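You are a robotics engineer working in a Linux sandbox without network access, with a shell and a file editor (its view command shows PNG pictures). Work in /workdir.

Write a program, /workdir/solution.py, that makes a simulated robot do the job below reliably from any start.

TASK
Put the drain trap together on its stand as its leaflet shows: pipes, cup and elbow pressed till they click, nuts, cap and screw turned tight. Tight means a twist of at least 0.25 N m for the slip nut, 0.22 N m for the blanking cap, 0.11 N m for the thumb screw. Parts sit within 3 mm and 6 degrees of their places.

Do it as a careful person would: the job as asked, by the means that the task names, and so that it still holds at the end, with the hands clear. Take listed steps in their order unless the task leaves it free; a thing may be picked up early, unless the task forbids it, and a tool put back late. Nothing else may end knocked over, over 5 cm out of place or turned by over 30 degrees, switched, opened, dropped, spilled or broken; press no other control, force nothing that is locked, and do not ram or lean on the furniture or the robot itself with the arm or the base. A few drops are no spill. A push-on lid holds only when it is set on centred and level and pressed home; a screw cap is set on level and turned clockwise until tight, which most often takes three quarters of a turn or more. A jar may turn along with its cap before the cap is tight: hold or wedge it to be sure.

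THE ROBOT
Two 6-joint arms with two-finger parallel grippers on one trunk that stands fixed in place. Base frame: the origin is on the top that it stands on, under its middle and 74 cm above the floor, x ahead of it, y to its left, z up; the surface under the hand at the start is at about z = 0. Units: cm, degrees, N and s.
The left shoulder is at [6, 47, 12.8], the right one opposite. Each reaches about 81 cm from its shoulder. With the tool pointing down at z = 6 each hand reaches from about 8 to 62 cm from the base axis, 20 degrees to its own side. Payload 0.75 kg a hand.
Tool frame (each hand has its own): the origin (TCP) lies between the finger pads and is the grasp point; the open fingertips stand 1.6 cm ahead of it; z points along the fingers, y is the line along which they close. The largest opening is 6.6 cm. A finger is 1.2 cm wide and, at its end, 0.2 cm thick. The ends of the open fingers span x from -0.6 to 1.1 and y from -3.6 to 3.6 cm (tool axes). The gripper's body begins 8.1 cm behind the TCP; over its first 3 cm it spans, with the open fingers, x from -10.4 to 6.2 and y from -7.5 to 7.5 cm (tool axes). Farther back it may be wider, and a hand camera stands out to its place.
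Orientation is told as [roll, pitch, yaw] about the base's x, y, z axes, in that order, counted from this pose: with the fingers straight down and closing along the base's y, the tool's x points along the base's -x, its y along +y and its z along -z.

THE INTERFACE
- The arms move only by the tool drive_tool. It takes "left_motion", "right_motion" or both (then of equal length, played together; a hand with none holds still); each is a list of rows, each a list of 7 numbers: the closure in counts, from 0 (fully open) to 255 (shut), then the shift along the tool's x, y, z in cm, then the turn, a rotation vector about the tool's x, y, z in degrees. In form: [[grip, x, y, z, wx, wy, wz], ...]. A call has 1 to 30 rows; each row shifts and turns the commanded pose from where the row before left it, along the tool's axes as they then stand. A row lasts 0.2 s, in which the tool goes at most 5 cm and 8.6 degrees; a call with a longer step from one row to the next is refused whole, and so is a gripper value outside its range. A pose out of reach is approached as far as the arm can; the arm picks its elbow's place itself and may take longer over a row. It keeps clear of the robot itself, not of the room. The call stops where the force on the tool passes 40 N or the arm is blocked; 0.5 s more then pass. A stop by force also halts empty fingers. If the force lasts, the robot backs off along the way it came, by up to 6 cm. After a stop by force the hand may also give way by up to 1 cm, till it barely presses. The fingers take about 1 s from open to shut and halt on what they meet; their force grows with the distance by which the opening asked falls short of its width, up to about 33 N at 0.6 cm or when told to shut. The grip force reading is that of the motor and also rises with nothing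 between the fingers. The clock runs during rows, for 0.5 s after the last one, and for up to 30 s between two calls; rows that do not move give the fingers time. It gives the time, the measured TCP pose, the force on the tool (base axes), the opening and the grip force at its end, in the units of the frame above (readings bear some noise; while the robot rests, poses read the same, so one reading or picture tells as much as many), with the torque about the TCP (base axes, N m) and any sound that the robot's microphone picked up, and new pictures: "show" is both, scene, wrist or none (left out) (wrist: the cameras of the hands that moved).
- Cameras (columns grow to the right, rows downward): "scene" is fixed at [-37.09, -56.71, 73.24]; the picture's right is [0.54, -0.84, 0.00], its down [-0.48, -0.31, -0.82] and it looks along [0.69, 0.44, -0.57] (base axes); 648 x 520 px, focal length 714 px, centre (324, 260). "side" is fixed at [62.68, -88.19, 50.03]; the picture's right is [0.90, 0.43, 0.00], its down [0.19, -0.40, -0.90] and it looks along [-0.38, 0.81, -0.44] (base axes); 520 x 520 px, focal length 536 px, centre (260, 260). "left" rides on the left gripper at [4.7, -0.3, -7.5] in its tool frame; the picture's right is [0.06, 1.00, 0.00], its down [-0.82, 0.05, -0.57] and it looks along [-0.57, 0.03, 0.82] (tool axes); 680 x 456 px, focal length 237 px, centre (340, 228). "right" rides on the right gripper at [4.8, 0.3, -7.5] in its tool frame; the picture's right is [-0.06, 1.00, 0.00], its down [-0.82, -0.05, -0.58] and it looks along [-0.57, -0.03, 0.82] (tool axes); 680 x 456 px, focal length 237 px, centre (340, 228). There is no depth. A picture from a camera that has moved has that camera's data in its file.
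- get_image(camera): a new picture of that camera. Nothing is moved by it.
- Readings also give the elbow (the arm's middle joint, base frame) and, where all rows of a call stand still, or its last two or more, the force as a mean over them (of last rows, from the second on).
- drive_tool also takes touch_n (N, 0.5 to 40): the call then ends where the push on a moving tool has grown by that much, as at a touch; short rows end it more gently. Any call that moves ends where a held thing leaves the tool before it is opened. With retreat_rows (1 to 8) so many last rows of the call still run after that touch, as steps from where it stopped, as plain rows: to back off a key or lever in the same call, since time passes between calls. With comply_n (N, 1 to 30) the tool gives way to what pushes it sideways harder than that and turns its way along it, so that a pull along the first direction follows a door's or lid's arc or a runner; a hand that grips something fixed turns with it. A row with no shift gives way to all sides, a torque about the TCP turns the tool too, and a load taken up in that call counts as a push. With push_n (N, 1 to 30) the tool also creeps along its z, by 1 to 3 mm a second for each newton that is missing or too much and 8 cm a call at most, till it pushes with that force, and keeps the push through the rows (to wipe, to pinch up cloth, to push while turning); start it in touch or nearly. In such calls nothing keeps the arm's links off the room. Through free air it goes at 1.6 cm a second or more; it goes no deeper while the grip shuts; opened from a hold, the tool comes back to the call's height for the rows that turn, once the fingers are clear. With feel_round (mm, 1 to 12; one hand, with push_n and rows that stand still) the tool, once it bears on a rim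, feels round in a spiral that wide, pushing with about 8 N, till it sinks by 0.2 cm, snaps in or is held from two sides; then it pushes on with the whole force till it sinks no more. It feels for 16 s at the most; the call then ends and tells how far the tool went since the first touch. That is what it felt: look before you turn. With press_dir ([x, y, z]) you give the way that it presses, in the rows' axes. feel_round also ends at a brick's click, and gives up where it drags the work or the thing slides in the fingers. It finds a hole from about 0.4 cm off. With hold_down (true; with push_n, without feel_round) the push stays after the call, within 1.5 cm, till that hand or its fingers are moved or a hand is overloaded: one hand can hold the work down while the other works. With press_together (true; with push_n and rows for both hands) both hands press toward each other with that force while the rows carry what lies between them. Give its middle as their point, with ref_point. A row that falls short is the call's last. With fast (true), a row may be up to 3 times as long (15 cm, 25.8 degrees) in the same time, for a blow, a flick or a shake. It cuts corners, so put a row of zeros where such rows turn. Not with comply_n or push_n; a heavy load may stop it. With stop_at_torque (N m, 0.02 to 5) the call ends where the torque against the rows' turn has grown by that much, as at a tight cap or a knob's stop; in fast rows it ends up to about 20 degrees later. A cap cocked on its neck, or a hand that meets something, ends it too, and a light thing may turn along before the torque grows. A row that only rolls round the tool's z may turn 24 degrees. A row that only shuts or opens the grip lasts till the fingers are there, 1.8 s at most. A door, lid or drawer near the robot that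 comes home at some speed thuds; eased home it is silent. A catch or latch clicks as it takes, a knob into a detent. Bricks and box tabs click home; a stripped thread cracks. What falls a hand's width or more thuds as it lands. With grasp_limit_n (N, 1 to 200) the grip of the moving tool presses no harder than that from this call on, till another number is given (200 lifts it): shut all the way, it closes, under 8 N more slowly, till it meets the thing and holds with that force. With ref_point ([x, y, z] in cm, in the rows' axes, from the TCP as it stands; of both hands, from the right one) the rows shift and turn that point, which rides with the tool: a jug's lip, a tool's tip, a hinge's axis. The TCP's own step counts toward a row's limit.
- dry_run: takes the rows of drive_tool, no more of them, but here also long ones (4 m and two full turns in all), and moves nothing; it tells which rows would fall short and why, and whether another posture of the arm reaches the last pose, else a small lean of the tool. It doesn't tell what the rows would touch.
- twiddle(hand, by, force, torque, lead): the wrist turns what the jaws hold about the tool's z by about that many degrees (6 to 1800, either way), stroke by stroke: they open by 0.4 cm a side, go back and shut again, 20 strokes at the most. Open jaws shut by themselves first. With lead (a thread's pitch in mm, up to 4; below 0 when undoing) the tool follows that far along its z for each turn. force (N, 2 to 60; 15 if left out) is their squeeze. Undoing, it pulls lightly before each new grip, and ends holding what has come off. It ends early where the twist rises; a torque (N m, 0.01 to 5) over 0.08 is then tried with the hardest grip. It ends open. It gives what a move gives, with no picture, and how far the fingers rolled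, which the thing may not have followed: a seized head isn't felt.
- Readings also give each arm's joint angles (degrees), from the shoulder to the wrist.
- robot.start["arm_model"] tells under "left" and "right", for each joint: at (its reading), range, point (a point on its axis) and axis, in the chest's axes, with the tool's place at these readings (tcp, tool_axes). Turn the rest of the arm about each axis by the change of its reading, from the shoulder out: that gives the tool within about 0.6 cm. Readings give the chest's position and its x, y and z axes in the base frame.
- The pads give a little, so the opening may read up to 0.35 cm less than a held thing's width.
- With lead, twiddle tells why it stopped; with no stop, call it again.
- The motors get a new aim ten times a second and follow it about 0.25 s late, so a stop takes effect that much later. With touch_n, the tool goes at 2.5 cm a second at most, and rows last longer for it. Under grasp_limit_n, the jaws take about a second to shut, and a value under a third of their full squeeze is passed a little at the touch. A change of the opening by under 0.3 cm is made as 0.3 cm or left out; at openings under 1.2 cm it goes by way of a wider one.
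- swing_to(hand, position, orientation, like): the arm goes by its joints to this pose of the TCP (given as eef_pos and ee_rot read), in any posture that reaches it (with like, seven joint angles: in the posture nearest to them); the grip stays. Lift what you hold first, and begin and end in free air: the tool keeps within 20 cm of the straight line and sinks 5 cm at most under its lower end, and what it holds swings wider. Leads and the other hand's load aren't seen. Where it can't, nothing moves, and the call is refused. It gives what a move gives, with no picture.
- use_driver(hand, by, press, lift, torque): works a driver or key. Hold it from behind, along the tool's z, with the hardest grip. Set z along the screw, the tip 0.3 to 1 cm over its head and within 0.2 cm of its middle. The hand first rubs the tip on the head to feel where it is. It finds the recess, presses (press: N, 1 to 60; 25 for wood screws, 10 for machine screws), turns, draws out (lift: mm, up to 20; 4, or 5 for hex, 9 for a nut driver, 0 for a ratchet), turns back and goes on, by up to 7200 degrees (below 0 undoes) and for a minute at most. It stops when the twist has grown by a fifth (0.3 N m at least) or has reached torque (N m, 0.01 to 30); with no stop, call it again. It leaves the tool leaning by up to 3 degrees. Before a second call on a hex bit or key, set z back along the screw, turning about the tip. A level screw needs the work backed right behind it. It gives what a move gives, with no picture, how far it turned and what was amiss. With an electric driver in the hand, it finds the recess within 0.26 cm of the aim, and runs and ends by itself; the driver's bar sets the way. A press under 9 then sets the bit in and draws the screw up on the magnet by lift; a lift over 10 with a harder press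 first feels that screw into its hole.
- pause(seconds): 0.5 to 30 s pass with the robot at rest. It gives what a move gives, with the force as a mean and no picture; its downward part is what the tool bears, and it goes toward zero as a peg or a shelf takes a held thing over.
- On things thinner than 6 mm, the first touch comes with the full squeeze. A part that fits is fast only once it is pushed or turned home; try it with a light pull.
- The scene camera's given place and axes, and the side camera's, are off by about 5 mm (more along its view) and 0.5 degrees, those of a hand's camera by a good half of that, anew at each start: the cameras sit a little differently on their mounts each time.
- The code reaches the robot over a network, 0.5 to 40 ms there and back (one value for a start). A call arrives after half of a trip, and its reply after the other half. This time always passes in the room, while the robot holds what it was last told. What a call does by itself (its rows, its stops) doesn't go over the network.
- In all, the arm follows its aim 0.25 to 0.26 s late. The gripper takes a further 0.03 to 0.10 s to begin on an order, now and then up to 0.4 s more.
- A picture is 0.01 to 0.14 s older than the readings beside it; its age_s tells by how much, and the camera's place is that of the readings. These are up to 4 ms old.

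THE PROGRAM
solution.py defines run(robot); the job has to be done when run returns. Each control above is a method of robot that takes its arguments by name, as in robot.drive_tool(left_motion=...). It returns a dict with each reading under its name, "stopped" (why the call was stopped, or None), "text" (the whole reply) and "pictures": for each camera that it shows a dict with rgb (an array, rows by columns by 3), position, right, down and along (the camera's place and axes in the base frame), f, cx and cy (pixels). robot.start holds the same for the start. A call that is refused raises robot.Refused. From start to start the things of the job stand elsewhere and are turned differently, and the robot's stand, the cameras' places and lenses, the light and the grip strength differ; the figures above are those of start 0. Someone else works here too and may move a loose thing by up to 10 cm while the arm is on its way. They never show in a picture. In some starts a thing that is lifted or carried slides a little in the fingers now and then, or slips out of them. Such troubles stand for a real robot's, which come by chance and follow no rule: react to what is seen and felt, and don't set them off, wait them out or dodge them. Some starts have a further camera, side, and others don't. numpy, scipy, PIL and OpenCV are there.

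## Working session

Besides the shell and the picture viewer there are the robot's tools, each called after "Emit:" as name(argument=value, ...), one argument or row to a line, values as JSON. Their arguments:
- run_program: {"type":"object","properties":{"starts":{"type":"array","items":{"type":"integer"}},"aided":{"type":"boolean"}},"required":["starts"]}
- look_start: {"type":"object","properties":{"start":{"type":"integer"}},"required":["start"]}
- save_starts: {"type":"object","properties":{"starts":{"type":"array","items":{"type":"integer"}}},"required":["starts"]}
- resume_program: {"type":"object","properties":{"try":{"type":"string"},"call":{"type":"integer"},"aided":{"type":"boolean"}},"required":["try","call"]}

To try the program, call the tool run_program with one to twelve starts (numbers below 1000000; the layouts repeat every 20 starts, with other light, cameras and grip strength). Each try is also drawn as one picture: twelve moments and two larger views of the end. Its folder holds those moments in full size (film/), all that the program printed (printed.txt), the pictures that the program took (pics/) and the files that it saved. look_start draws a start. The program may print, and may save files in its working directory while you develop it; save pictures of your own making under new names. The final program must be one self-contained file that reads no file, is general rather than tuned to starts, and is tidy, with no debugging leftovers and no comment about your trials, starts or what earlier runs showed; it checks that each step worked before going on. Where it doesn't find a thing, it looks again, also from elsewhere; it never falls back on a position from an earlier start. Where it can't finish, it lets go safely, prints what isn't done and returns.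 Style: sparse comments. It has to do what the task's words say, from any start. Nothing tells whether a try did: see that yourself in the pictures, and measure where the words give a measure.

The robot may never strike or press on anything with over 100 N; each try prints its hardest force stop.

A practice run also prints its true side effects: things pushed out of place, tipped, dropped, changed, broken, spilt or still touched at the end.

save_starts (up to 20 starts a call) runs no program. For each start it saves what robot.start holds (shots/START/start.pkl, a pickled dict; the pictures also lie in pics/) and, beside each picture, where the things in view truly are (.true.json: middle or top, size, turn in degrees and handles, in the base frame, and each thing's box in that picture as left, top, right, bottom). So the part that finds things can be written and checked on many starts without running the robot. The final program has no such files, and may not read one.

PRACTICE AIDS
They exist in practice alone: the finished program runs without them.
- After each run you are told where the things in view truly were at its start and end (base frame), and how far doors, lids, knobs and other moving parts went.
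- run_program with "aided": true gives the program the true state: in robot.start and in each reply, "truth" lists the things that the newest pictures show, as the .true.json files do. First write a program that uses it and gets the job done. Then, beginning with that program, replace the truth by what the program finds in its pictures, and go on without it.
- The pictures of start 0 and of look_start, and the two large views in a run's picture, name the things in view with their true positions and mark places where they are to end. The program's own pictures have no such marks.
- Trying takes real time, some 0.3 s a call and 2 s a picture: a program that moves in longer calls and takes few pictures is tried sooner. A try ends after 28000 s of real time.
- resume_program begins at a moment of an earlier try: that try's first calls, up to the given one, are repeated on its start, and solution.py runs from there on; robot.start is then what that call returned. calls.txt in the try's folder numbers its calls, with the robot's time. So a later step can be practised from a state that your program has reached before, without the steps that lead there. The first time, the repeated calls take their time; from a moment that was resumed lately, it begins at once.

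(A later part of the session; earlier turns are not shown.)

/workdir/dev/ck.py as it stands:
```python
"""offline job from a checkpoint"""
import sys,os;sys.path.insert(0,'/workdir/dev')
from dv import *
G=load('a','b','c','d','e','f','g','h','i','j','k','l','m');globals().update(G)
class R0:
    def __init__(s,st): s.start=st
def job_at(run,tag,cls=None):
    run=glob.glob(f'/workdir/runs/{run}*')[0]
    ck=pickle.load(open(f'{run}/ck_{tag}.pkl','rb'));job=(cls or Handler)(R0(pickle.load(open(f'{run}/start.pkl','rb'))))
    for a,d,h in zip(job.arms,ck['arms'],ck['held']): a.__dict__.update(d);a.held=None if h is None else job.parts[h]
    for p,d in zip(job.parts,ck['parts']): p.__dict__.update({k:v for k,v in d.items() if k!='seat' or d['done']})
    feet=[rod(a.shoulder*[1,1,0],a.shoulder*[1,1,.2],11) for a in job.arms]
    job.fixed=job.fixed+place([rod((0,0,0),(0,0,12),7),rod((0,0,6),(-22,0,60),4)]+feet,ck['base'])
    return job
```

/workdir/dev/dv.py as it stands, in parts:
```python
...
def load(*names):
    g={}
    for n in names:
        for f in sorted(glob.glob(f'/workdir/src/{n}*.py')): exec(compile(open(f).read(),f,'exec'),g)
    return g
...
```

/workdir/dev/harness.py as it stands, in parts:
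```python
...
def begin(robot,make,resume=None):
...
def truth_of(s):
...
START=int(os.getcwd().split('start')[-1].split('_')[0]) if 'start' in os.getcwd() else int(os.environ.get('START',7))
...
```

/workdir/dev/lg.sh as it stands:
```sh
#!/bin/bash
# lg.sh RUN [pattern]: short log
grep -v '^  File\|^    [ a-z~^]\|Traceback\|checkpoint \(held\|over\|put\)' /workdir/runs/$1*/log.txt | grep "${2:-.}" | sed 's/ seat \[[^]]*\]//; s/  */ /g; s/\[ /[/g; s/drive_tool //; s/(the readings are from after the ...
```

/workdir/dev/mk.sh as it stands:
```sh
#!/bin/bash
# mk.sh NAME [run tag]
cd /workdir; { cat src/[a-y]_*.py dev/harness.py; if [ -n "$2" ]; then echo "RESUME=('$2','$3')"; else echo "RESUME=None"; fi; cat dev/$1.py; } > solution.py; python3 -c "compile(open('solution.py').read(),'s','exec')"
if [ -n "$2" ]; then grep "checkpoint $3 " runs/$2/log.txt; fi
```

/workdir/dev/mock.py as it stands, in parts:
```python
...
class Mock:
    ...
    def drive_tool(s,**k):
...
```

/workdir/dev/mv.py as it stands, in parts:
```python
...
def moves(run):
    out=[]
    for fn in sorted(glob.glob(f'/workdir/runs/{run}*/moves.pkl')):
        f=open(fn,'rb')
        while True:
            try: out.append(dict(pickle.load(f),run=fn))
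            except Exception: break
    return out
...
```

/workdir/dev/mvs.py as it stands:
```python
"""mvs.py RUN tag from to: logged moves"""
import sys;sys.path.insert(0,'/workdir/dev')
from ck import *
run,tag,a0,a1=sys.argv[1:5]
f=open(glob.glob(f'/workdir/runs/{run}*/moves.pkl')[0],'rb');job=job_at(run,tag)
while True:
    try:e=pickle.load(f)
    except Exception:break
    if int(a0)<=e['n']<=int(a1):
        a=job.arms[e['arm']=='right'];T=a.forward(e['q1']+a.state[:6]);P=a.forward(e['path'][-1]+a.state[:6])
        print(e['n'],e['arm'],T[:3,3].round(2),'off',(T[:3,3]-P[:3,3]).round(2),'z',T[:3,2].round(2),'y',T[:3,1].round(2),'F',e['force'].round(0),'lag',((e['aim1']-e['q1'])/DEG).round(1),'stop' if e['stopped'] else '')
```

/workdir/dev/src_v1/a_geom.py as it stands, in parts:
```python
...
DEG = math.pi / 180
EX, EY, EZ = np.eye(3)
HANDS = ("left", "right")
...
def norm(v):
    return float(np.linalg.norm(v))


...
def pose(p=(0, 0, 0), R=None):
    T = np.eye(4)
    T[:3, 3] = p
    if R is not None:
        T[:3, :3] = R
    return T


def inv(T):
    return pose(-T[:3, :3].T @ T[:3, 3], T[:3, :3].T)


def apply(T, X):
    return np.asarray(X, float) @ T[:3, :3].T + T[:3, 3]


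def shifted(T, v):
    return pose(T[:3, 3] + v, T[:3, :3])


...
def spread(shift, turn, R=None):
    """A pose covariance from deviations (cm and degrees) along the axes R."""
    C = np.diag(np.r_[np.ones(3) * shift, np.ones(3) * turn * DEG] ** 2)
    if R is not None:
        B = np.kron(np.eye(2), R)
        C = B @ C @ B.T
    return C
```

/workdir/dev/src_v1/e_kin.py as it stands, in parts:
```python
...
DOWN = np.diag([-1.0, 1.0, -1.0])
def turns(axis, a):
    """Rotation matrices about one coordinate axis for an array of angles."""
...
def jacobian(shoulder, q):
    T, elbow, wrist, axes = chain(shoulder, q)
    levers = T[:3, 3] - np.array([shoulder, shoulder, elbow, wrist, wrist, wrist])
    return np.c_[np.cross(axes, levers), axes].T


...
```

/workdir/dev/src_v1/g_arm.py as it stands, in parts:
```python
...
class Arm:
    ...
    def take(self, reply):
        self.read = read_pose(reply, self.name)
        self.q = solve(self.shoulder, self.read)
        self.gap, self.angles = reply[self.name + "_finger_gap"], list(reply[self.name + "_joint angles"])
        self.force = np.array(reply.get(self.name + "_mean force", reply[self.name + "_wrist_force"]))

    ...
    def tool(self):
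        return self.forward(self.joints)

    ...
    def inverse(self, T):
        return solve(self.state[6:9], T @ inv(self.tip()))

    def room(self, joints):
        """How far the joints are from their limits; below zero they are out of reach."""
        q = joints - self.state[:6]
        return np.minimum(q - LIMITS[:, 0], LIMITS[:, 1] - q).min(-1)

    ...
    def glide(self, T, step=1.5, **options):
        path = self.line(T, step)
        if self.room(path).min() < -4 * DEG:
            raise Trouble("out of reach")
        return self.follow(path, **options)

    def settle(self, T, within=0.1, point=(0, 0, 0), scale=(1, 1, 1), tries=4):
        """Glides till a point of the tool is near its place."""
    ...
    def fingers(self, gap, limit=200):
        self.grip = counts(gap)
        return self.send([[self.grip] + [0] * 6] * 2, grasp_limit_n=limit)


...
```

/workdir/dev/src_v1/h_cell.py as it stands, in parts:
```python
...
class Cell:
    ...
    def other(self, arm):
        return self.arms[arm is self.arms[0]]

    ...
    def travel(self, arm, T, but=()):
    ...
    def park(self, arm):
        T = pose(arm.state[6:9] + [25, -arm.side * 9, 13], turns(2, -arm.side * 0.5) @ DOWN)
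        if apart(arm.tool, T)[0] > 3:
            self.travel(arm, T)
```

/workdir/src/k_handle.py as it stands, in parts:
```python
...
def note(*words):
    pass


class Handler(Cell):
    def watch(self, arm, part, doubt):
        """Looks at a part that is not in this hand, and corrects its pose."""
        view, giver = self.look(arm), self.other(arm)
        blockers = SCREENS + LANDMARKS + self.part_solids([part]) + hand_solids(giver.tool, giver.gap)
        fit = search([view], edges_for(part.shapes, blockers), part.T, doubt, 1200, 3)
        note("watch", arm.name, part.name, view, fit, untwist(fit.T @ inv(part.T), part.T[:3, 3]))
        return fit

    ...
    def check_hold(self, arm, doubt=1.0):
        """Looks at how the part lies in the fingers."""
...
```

```bash
cd /workdir && grep -o '#[0-9]* \|heard: [^|]*' runs/025*/log.txt | grep -B1 heard | tr '\n' ' '; echo; dev/lg.sh 025 | tail -n 9; python3 dev/mvs.py 025 done9 618 630; python3 dev/sv.py 025 gasket 2 100 no; cat > dev/kp.py <<'E'
from ck import *
M=[]
for r in ('018','025','012_start0','012_start12'):
    try: f=open(glob.glob(f'/workdir/runs/{r}*/moves.pkl')[0],'rb')
    except Exception: continue
    while True:
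        try:M.append(pickle.load(f))
        except Exception:break
M=[e for e in M if not e['adrift'] and not e['stopped'] and e['rest']>0];print(len(M))
for h in HANDS:
    E=[e for e in M if e['arm']==h]
    tau=np.array([jacobian(np.zeros(3),e['q1']).T@np.r_[e['force']/100,e['torque']] for e in E]);tau[:,:]=[ (jacobian(np.zeros(3),e['q1'])*np.r_[[.01]*3,[1]*3][:,None]).T@np.r_[e['force'],e['torque']] for e in E]
    lag=np.array([e['aim1']-e['q1'] for e in E])
    for j in range(6):
        A=np.c_[lag[:,j],np.ones(len(E))];c=np.linalg.lstsq(A,tau[:,j],rcond=None)[0];r=tau[:,j]-A@c
        k=np.abs(r)<2*r.std();c=np.linalg.lstsq(A[k],tau[k,j],rcond=None)[0]
        print(h,j,c,'res',(tau[k,j]-A[k]@c).std().round(3),'tau',np.percentile(tau[:,j],[10,50,90]),'lag',np.percentile(lag[:,j]/DEG,[10,50,90]))
E
python3 dev/kp.py
```

```text
#454  heard: pop  -- #556  heard: snap  -- #612  heard: snap  
== checkpoint done9 at call 617, t 978, cpu 8
#621 watch left waste gasket sure 0.77 score 0.83 n159 [-0.1 -0.05 0.15] [-2. 4.1 0. ]
#623 watch left waste gasket sure 0.69 score 0.76 n165 [0.02 0. -0.04] [-0.7 0.7 0. ]
#626 grab 0.10 5.78 5.66 F 2.2 0.0
 #627 t993 : stopped in row 4 (left hand): the held thing left the tool
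#628 hold left waste gasket sure 0.71 score 0.25 n113 [0.09 -0.08 0.11] [0. -0. 0.]
#632 hold left waste gasket sure 0.61 score 0.08 n68 [-0.02 0.08 0.09] [-0. -0. -0.]
#634 watch right waste gasket sure 0.44 score 0.13 n110 [-0.04 0.17 0.17] [-3.4 1.9 -4.3]
<run_path>.Trouble: the waste gasket is not where it was
618 right [ -2.19 -33.    25.47] off [-0.15 -0.09 -0.31] z [-0.01 -0.01 -1.  ] y [-0.48  0.88 -0.  ] F [3. 2. 0.] lag [-0.3 -1.3 -0.   0.1  0.   0. ] 
619 left [-1.99 21.27  8.03] off [ 0.14 -0.1  -0.28] z [-0.19 -0.19 -0.96] y [-0.71  0.71  0.  ] F [-2.  2.  2.] lag [-0.3 -0.7 -0.3  0.1 -0.2 -0.5] 
621 left [-2.6  20.88  4.88] off [-0.08  0.03 -0.4 ] z [-0.26 -0.22 -0.94] y [-0.71  0.71  0.03] F [-2.  1.  1.] lag [ 0.  -0.9  0.1  0.1 -0.  -0.2] 
623 left [-3.12 20.22  2.92] off [-0.02 -0.13 -0.04] z [-0.26 -0.23 -0.94] y [-0.71  0.71  0.02] F [ 2. -1.  3.] lag [-0.1 -0.9  0.5  0.  -0.3  0. ] 
624 left [-3.15 20.31  2.88] off [-0.04 -0.04 -0.08] z [-0.26 -0.24 -0.94] y [-0.71  0.71  0.02] F [ 5. -6. -4.] lag [ 0.1 -2.7  0.4  0.4 -0.2 -0.2] 
626 left [-3.2  20.45  6.02] off [-0.04  0.11 -1.36] z [-0.27 -0.23 -0.94] y [-0.71  0.71  0.03] F [-2.  1. -1.] lag [0. 0. 0. 0. 0. 0.] stop
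629 left [ 7.54 -1.21  8.91] off [-0.09  0.15 -1.39] z [-0.15 -0.94 -0.31] y [-0.56  0.34 -0.76] F [ 1. -1.  3.] lag [ 0.1 -0.4  0.4 -1.  -0.4  0.7] Traceback (most recent call last):
  File "/workdir/dev/kp.py", line 9, in <module>
    M=[e for e in M if not e['adrift'] and not e['stopped'] and e['rest']>0];print(len(M))
                           ~^^^^^^^^^^
KeyError: 'adrift'
```

View /workdir/v/s.png

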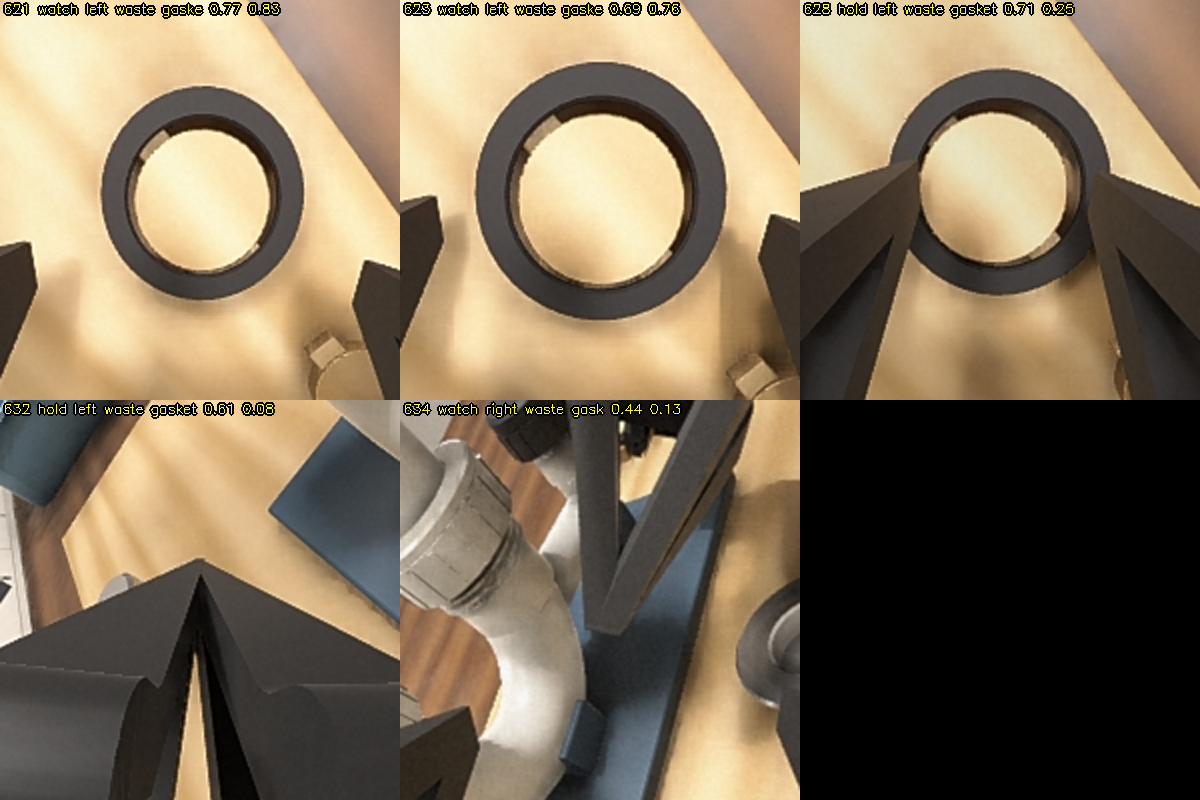

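```bash
cd /workdir && sed -i "s/not e\['adrift'\]/not e.get('adrift',1)/; s/('018','025','012_start0','012_start12')/('018','025','024','022')/" dev/kp.py && python3 dev/kp.py; cat > dev/x7.py <<'E'

def trace(job,arm,part,n):
    c=truth_of(START)[1];out=[]
    for i in range(n):
        r=job.robot.drive_tool(**{arm.name+'_motion':[[arm.grip]+[0]*6]*3},show='wrist');arm.take(r)
        t=min((t for t in job.robot.truth if t['name']==part.name),key=lambda t:norm(t['centre']-c-arm.tool[:3,3]))
        out.append('[g%.2f F%.1f in%s z%.1f t%d]'%(arm.gap,r[arm.name+'_finger_force'],apply(inv(arm.tool),t['centre']-c),t['centre'][2],t['tilt']))
    return ' '.join(out)
@guarded
def run(robot):
    job=begin(robot,Fitter,('025_start7','done9'))
    part=job.parts[10];arm=job.arms[0];job.park(job.other(arm))
    T=min((part.T@pose((0,0,.8),turns(2,a*DEG)@DOWN)@pose((-.25,0,0)) for a in (90,-90)),key=lambda T:-arm.room(arm.inverse(T)))
    G=inv(part.T)@T;arm.grip=0
    job.travel(arm,part.T@G@pose((0,0,-5.5)))
    for f in (3,5,8,14,30):
        arm.fingers(6.6)
        for back in (2.4,0):
            part.T=pose(job.watch(arm,part,spread((.3,.3,.05),.5)).T[:3,3]);arm.glide(part.T@G@pose((0,0,-back)),1.,rest=1)
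        arm.settle(part.T@G,.1);arm.fingers(0,f);a=trace(job,arm,part,2)
        arm.glide(shifted(arm.tool,1.2*EZ),.5,rest=1);b=trace(job,arm,part,3);job.check_hold(arm) if arm.held else job.watch(arm,part,spread(.1,1))
        note(f,a,'up',b)
        if arm.gap>4: arm.glide(shifted(part.T@G,.15*EZ),.5,rest=1)
        arm.fingers(6.6);arm.glide(part.T@G@pose((0,0,-4)))
E
dev/mk.sh x7 025_start7 done9
```

```text
364
left 0 [-34.59    0.052] res 0.254 tau [-0.301 -0.002  0.379] lag [-0.182  0.064  0.264]
left 1 [-8.098 -0.496] res 1.423 tau [-1.849 -0.609  1.763] lag [-2.78  -1.485  0.029]
left 2 [-97.599  -1.566] res 1.823 tau [-3.957 -1.107  2.358] lag [-1.28  -0.293  0.318]
left 3 [-2.649 -0.021] res 0.118 tau [-0.211 -0.019  0.161] lag [-0.338 -0.056  0.181]
left 4 [49.713 -0.746] res 1.799 tau [-3.589 -0.262  1.754] lag [-0.453  0.004  0.519]
left 5 [-1.67  -0.002] res 0.022 tau [-0.035 -0.004  0.03 ] lag [-0.268  0.054  0.34 ]
right 0 [-40.385  -0.001] res 0.233 tau [-0.441 -0.004  0.354] lag [-0.198  0.043  0.212]
right 1 [-38.445  -1.034] res 1.087 tau [-1.651 -0.404  1.38 ] lag [-2.562 -0.806  0.003]
right 2 [-202.966   -1.312] res 1.122 tau [-2.949 -0.982  1.848] lag [-0.744 -0.096  0.27 ]
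right 3 [-19.567  -0.004] res 0.143 tau [-0.239 -0.009  0.206] lag [-0.197  0.069  0.367]
right 4 [-36.275  -0.36 ] res 1.105 tau [-1.851 -0.138  1.376] lag [-0.494 -0.178  0.276]
right 5 [-1.677  0.004] res 0.029 tau [-0.037  0.001  0.04 ] lag [-0.252  0.044  0.423]
== checkpoint done9 at call 617, t 978, cpu 8
```

Emit:
resume_program(
  try="025_start7",
  call=617,
  aided=true,
)

```text
start 7: the program ran to its end; ended at 1079 s after 90 calls; force stops 0; side effects: none; picture: runs/026_start7/film.png
truly, at the start (base frame, cm): pipe seal middle [28.8, 22.5, 2.1], turned -90.0 degrees; pipe seal middle [28.8, -33.5, 2.1], turned -90.0 degrees; branch washer middle [28.8, -25.5, 2.0], turned -90.0 degrees; waste gasket middle [28.8, 14.5, 2.0], turned -90.0 degrees; waste flange middle [43.3, -4.4, 1.7], turned -171.0 degrees; strainer dome middle [44.8, -18.3, 2.8], turned 19.0 degrees; long pipe middle [53.3, 6.4, 2.4], turned -180.0 degrees; short pipe middle [43.8, 4.1, 2.4], turned 128.0 degrees; slip nut middle [33.2, 31.7, 1.0], turned -68.0 degrees; slip nut middle [42.3, -34.3, 1.9], turned 93.0 degrees; outlet elbow middle [53.8, -34.3, 1.7], turned -81.0 degrees; blanking cap middle [53.2, -25.6, 1.0], turned -178.0 degrees; waste cup middle [48.1, 19.3, 3.0], turned -54.0 degrees; thumb screw middle [53.0, -10.6, 0.9], turned 35.0 degrees; trap stand middle [32.3, -5.5, 5.9], turned -90.0 degrees; trap parts board middle [37.3, -5.5, 1.1], turned -90.0 degrees
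truly, at the end (base frame, cm): pipe seal middle [32.2, -4.1, 11.2], turned 15.0 degrees; pipe seal middle [32.2, -12.6, 11.2], turned -149.0 degrees; waste gasket middle [26.1, 14.0, 1.8], turned -75.0 degrees; waste flange middle [43.0, -4.2, 1.7], turned -171.0 degrees; strainer dome middle [44.6, -18.1, 2.8], turned 20.0 degrees; long pipe middle [32.1, -4.1, 13.0], turned -73.0 degrees; short pipe middle [32.2, -12.7, 12.0], turned -120.0 degrees; slip nut middle [32.1, -4.1, 10.9], turned 58.0 degrees; slip nut middle [32.3, -12.6, 11.0], turned 13.0 degrees; outlet elbow middle [32.1, -13.4, 16.3], turned -97.0 degrees; blanking cap middle [32.0, 3.4, 9.4], turned -85.0 degrees; waste cup middle [32.1, -4.1, 18.0], turned -130.0 degrees; thumb screw middle [53.0, -10.6, 0.9], turned 35.0 degrees; trap stand middle [32.1, -5.1, 5.9], turned -89.0 degrees; trap parts board middle [37.1, -5.3, 1.1], turned -90.0 degrees; yellow t-shirt middle [36.9, -60.7, 3.7], its own corners (two of the hem, then the upper outer ends) [[37.3, -68.6, 0.6], [36.5, -61.4, 0.6], [46.7, -55.8, 0.6], [29.2, -66.2, 0.6]], the middle of its top edge [39.2, -52.3, 1.0], 21% lying open
```

```bash
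cd /workdir && dev/lg.sh 026 . 400| grep -v 'watch'
```

```text
#633 3 [g5.58 F5.6 in[0.13 -0.21 0.67] z2.0 t0] [g5.58 F5.3 in[0.13 -0.21 0.67] z2.0 t0] up [g3.84 F2.2 in[0.07 -0.25 1.62] z2.2 t0] [g3.84 F1.5 in[0.06 -0.21 1.58] z2.3 t0] [g3.84 F1.9 in[0.03 -0.28 1.62] z2.3 t0]
 #644 t1011 : stopped in row 5 (left hand): the held thing left the tool
#648 5 [g5.56 F5.2 in[0.1 -0.24 0.81] z2.0 t0] [g5.56 F6.1 in[0.2 -0.24 0.81] z2.0 t0] up [g1.90 F0.0 in[0.13 1.59 2.16] z1.8 t16] [g0.68 F8.2 in[0.23 2.09 2.16] z1.8 t16] [g0.66 F6.9 in[0.33 2.09 2.16] z1.8 t16]
 #664 t1033 : stopped in row 3 (left hand): the held thing left the tool
#667 8 [g3.91 F9.5 in[0.35 2.12 1.02] z1.8 t16] [g3.91 F10.0 in[0.35 2.12 1.02] z1.8 t16] up [g2.55 F0.0 in[0.51 2.12 2.14] z1.8 t16] [g0.66 F5.3 in[0.31 2.21 2.15] z1.8 t14] [g0.65 F4.8 in[0.31 2.21 2.15] z1.8 t14]
 #684 t1056 : stopped in row 3 (left hand): the held thing left the tool
#686 14 [g3.89 F13.2 in[-0.08 2.23 1.15] z1.7 t17] [g3.89 F12.9 in[-0.07 2.23 1.15] z1.7 t17] up [g3.89 F12.9 in[0.21 2.2 1.67] z1.7 t17] [g1.56 F0.0 in[0.11 2.23 2.35] z1.7 t17] [g0.00 F0.1 in[0.81 2.22 1.85] z2.2 t2]
#705 30 [g3.88 F32.8 in[0.79 2.12 1.04] z1.8 t15] [g3.88 F33.1 in[0.79 2.12 1.04] z1.8 t15] up [g3.88 F32.5 in[0.83 2.14 1.23] z1.8 t15] [g3.88 F32.4 in[0.81 2.16 1.25] z1.8 t15] [g3.88 F32.1 in[0.81 2.16 1.16] z1.9 t15]
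```

```bash
cd /workdir; ls; wc -l src/*.py dev/*.py; cat dev/mk.sh; cat src/a_geom.py src/b_shapes.py
```

```text
dev
pics
runs
shots
show_true.py
solution.py
src
start0
v
   104 src/a_geom.py
   176 src/b_shapes.py
   183 src/c_fit.py
    57 src/d_hand.py
    53 src/e_kin.py
   111 src/f_parts.py
   210 src/g_arm.py
   130 src/h_cell.py
    57 src/i_find.py
   115 src/j_plan.py
   105 src/k_handle.py
   108 src/l_fit.py
    21 dev/c1.py
    14 dev/ck.py
    23 dev/dr.py
    18 dev/dr2.py
    97 dev/dv.py
    13 dev/e1.py
    29 dev/e2.py
    21 dev/e3.py
    34 dev/e4.py
    39 dev/e5.py
     3 dev/ed.py
    18 dev/el.py
    32 dev/fing.py
    49 dev/fing2.py
    23 dev/g1.py
     9 dev/h1.py
   104 dev/harness.py
    12 dev/kin.py
    17 dev/kp.py
    32 dev/lib0.py
     4 dev/m1.py
    36 dev/mock.py
    14 dev/mont.py
    13 dev/mv.py
    21 dev/mv2.py
    11 dev/mvs.py
    13 dev/o1.py
    15 dev/o2.py
     8 dev/o3.py
    21 dev/p1.py
    57 dev/p2.py
    60 dev/p3.py
    29 dev/sv.py
    21 dev/t1.py
    21 dev/w1.py
    39 dev/w2.py
    10 dev/w3.py
    37 dev/w4.py
    23 dev/w5.py
     7 dev/w6.py
    20 dev/x1.py
    34 dev/x2.py
    10 dev/x3.py
    25 dev/x4.py
    14 dev/x5.py
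    27 dev/x6.py
    24 dev/x7.py
  2631 total
#!/bin/bash
# mk.sh NAME [run tag]
cd /workdir; { cat src/[a-y]_*.py dev/harness.py; if [ -n "$2" ]; then echo "RESUME=('$2','$3')"; else echo "RESUME=None"; fi; cat dev/$1.py; } > solution.py; python3 -c "compile(open('solution.py').read(),'s','exec')"
if [ -n "$2" ]; then grep "checkpoint $3 " runs/$2/log.txt; fi
"""Assembles the drain trap on its stand in the order of its leaflet. Units: cm, radians, N."""
import math
import os

for _name in ("OMP_NUM_THREADS", "OPENBLAS_NUM_THREADS"):
    os.environ.setdefault(_name, "1")

import cv2
import numpy as np
from scipy.spatial import ConvexHull

cv2.setNumThreads(1)
DEG = math.pi / 180
EX, EY, EZ = np.eye(3)
HANDS = ("left", "right")


class Trouble(Exception):
    """A step did not work; the caller may try again."""


# ---------------------------------------------------------------- geometry

def norm(v):
    return float(np.linalg.norm(v))


def unit(v):
    return np.asarray(v, float) / max(norm(v), 1e-12)


def cross(a, b):
    return np.array([a[1] * b[2] - a[2] * b[1], a[2] * b[0] - a[0] * b[2], a[0] * b[1] - a[1] * b[0]])


def angle(a, b):
    return math.atan2(norm(cross(a, b)), float(np.dot(a, b)))


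def wrap(a):
    return (a + math.pi) % (2 * math.pi) - math.pi


def rot(v):
    return cv2.Rodrigues(np.asarray(v, float))[0]


def rotvec(R):
    v = np.array([R[2, 1] - R[1, 2], R[0, 2] - R[2, 0], R[1, 0] - R[0, 1]]) / 2
    c = (np.trace(R) - 1) / 2
    if c < -0.9:
        return cv2.Rodrigues(np.ascontiguousarray(R))[0].ravel()
    return unit(v) * math.atan2(norm(v), c)


def align(a, b):
    """The least rotation that takes direction a to direction b."""
    axis = cross(a, b)
    if norm(axis) < 1e-9:
        axis = cross(a, EX if abs(a[0]) < 0.8 else EY)
    return rot(unit(axis) * angle(a, b))


def pose(p=(0, 0, 0), R=None):
    T = np.eye(4)
    T[:3, 3] = p
    if R is not None:
        T[:3, :3] = R
    return T


def inv(T):
    return pose(-T[:3, :3].T @ T[:3, 3], T[:3, :3].T)


def apply(T, X):
    return np.asarray(X, float) @ T[:3, :3].T + T[:3, 3]


def shifted(T, v):
    return pose(T[:3, 3] + v, T[:3, :3])


def twist(d, centre):
    """The motion that turns by d[3:] about centre and shifts by d[:3]."""
    R = rot(d[3:])
    return pose(centre + d[:3] - R @ centre, R)


def untwist(T, centre):
    return np.r_[apply(T, centre) - centre, rotvec(T[:3, :3])]


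def apart(A, B):
    return norm(A[:3, 3] - B[:3, 3]), norm(rotvec(A[:3, :3].T @ B[:3, :3]))


def spread(shift, turn, R=None):
    """A pose covariance from deviations (cm and degrees) along the axes R."""
    C = np.diag(np.r_[np.ones(3) * shift, np.ones(3) * turn * DEG] ** 2)
    if R is not None:
        B = np.kron(np.eye(2), R)
        C = B @ C @ B.T
    return C


# ---------------------------------------------------------------- shapes

class Lathe:
    """A turned solid about z. Its outline lists (radius, height[, edge weight]), outside going up."""

    def __init__(self, outline, at=None):
        self.at = np.eye(4) if at is None else at
        self.weight = np.array([p[2] if len(p) > 2 else 1.0 for p in outline])
        self.a = np.array([p[:2] for p in outline], float)
        self.b = np.roll(self.a, -1, 0)
        d = self.b - self.a
        self.normal = np.c_[d[:, 1], -d[:, 0]] / np.linalg.norm(d, axis=1)[:, None]
        self.out = self.normal + np.roll(self.normal, 1, 0)
        self.real = np.maximum(self.a[:, 0], self.b[:, 0]) > 0
        a, d = self.a[self.real], d[self.real]
        dz = np.where(np.abs(d[:, 1]) < 1e-3, 1e-3, d[:, 1])
        self.slope = d[:, 0] / dz
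        self.base = a[:, 0] - self.slope * a[:, 1]
        self.low, self.high = np.minimum(a[:, 1], a[:, 1] + dz), np.maximum(a[:, 1], a[:, 1] + dz)
        self.centre = np.array([0, 0, (self.a[:, 1].min() + self.a[:, 1].max()) / 2])
        self.radius = np.hypot(self.a[:, 0], self.a[:, 1] - self.centre[2]).max() + 0.01

    def hit(self, o, d):
        k, r = self.slope, self.base + self.slope * o[2]
        dz = d[:, 2:]
        A = (d[:, :1] ** 2 + d[:, 1:2] ** 2) - (k * dz) ** 2 + 1e-12
        B = (d[:, :1] * o[0] + d[:, 1:2] * o[1]) - k * r * dz
        D = B * B - A * (o[0] ** 2 + o[1] ** 2 - r * r)
        root = np.sqrt(np.maximum(D, 0))
        best = np.full(len(d), np.inf)
        for t in ((-B - root) / A, (root - B) / A):
            z = o[2] + t * dz
            best = np.minimum(best, np.where((D > 0) & (t > 0) & (z >= self.low) & (z <= self.high), t, np.inf).min(1))
        return best

    def distance(self, P):
        a, d = self.a[self.real], (self.b - self.a)[self.real]
        r, z = np.hypot(P[:, :1], P[:, 1:2]) - a[:, 0], P[:, 2:] - a[:, 1]
        s = np.clip((r * d[:, 0] + z * d[:, 1]) / (d * d).sum(1), 0, 1)
        inside = (((z < 0) != (z < d[:, 1])) & (r < z * self.slope)).sum(1) % 2
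        return np.sqrt(((r - s * d[:, 0]) ** 2 + (z - s * d[:, 1]) ** 2).min(1)) * (1 - 2 * inside)

    def skin(self, step):
        points = []
        for a, b, n in zip(self.a, self.b, self.normal):
            count = int(norm(b - a) / step) + 1 if n[0] > 0.5 else 1
            for r, z in a + np.arange(count)[:, None] / count * (b - a):
                th = np.linspace(0, 2 * math.pi, max(int(2 * math.pi * r / step), 1), endpoint=False)
                points.append(np.c_[r * np.cos(th), r * np.sin(th), z + 0 * th])
        return apply(self.at, np.concatenate(points))

    def edges(self, eye, step):
        """Points, tangents, outward nudges and weights of the rims and of the outline seen from eye."""
        parts = []
        for (r, z), out, w in zip(self.a, self.out, self.weight):
            if r > 0 and w > 0:
                n = int(min(max(2 * math.pi * r / step, 10), 72))
                th = np.arange(n) * (2 * math.pi / n)
                c, s, one = np.cos(th), np.sin(th), np.ones(n)
                parts.append(np.stack([r * c, r * s, z * one, -s, c, 0 * one, out[0] * c, out[0] * s, out[1] * one, w * one], 1))
        rho, facing = max(math.hypot(eye[0], eye[1]), 1e-6), math.atan2(eye[1], eye[0])
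        for a, b, n in zip(self.a, self.b, self.normal):
            length = math.hypot(*(b - a))
            if n[0] < 0.2 or length < 0.5 * step or a[0] + b[0] == 0:
                continue
            c = (a[0] - n[1] * (eye[2] - a[1]) / n[0]) / rho
            if abs(c) < 1:
                m = int(min(max(length / step, 1), 30))
                rz = a + ((np.arange(m) + 0.5) / m)[:, None] * (b - a)
                t = (b - a) / length
                for th in (facing - math.acos(c), facing + math.acos(c)):
                    c1, s1 = math.cos(th), math.sin(th)
                    rest = np.tile([t[0] * c1, t[0] * s1, t[1], n[0] * c1, n[0] * s1, n[1], 1.0], (m, 1))
                    parts.append(np.column_stack([rz[:, 0] * c1, rz[:, 0] * s1, rz[:, 1], rest]))
        return np.concatenate(parts) if parts else np.zeros((0, 10))


class Box:
    """A block between two corners; top, foot and sides weight its edges."""

    def __init__(self, low, high, top=1.0, foot=0.5, sides=0.0, at=None):
        self.at = np.eye(4) if at is None else at
        self.low, self.high = np.array(low, float), np.array(high, float)
        self.weights = top, foot, sides
        self.centre = (self.low + self.high) / 2
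        self.radius = norm(self.high - self.low) / 2 + 0.01

    def hit(self, o, d):
        d = np.where(np.abs(d) < 1e-9, 1e-9, d)
        a, b = (self.low - o) / d, (self.high - o) / d
        near, far = np.minimum(a, b).max(1), np.maximum(a, b).min(1)
        return np.where((near < far) & (near > 0), near, np.inf)

    def distance(self, P):
        d = np.maximum(self.low - P, P - self.high)
        return np.linalg.norm(np.maximum(d, 0), axis=1) + np.minimum(d.max(1), 0)

    def edges(self, eye, step):
        half, parts = (self.high - self.low) / 2, []
        for i, j, k in ((0, 1, 2), (1, 0, 2), (2, 0, 1)):
            n = int(min(max(half[i] / step, 2), 60))
            for sj in (-1, 1):
                for sk in (-1, 1):
                    w = self.weights[2 if i == 2 else 0 if sk > 0 else 1]
                    if w > 0:
                        e = np.zeros((n, 10))
                        e[:, i] = half[i] * ((np.arange(n) + 0.5) * 2 / n - 1)
                        e[:, j], e[:, k] = sj * half[j], sk * half[k]
                        e[:, :3] += self.centre
                        e[:, 3 + i], e[:, 6 + j], e[:, 6 + k], e[:, 9] = 1, sj, sk, w
                        parts.append(e)
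        return np.concatenate(parts) if parts else np.zeros((0, 10))


class Hull:
    """The convex solid round some points."""

    def __init__(self, points):
        self.at, self.centre = np.eye(4), np.mean(points, 0)
        self.radius = np.linalg.norm(points - self.centre, axis=1).max() + 0.01
        self.planes = np.unique(ConvexHull(points).equations.round(3), axis=0)

    def hit(self, o, d):
        closing = d @ self.planes[:, :3].T
        t = -(self.planes[:, :3] @ o + self.planes[:, 3]) / np.where(np.abs(closing) < 1e-9, 1e-9, closing)
        near, far = np.where(closing < 0, t, -np.inf).max(1), np.where(closing >= 0, t, np.inf).min(1)
        return np.where((near < far) & (near > 0), near, np.inf)

    def distance(self, P):
        return (P @ self.planes[:, :3].T + self.planes[:, 3]).max(1)


def rod(a, b, r, w=0.0):
    a, b = np.array(a, float), np.array(b, float)
    n = norm(b - a)
    return Lathe([(0, 0), (r, 0, w), (r, n, w), (0, n)], pose(a, align(EZ, b - a)))


def place(shapes, T):
    return [(s, T @ s.at) for s in shapes]


def cast(solids, eye, d):
    """For rays eye + t * d, the least t at which each meets one of the placed shapes."""
    t = np.full(len(d), np.inf)
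    dd = np.einsum("ij,ij->i", d, d)
    for shape, T in solids:
        c = T[:3, :3] @ shape.centre + T[:3, 3] - eye
        near = np.flatnonzero(c @ c - (d @ c) ** 2 / dd < shape.radius ** 2)
        if len(near):
            t[near] = np.minimum(t[near], shape.hit((eye - T[:3, 3]) @ T[:3, :3], d[near] @ T[:3, :3]))
    return t


def clearance(solids, P, radii=0.0, far=2.0):
    """For sets of balls P (sets, balls, 3), each set's least distance to the placed shapes, up to far."""
    flat = P.reshape(-1, 3)
    r = np.broadcast_to(radii, P.shape[:-1]).ravel()
    best, square, reach = np.full(len(flat), far), np.einsum("ij,ij->i", flat, flat), r + far
    for shape, T in solids:
        c = T[:3, :3] @ shape.centre + T[:3, 3]
        near = np.flatnonzero(square - 2 * flat @ c + c @ c < (shape.radius + reach) ** 2)
        if len(near):
            best[near] = np.minimum(best[near], shape.distance((flat[near] - T[:3, 3]) @ T[:3, :3]) - r[near])
    return best.reshape(P.shape[:-1]).min(-1)


def spread_over(T, X):
    """Points X (m, 3) under each of the poses T (n, 4, 4)."""
    return X @ np.swapaxes(T[:, :3, :3], 1, 2) + T[:, None, :3, 3]


def place_all(solids, T):
    return [(shape, T @ at) for shape, at in solids]
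```

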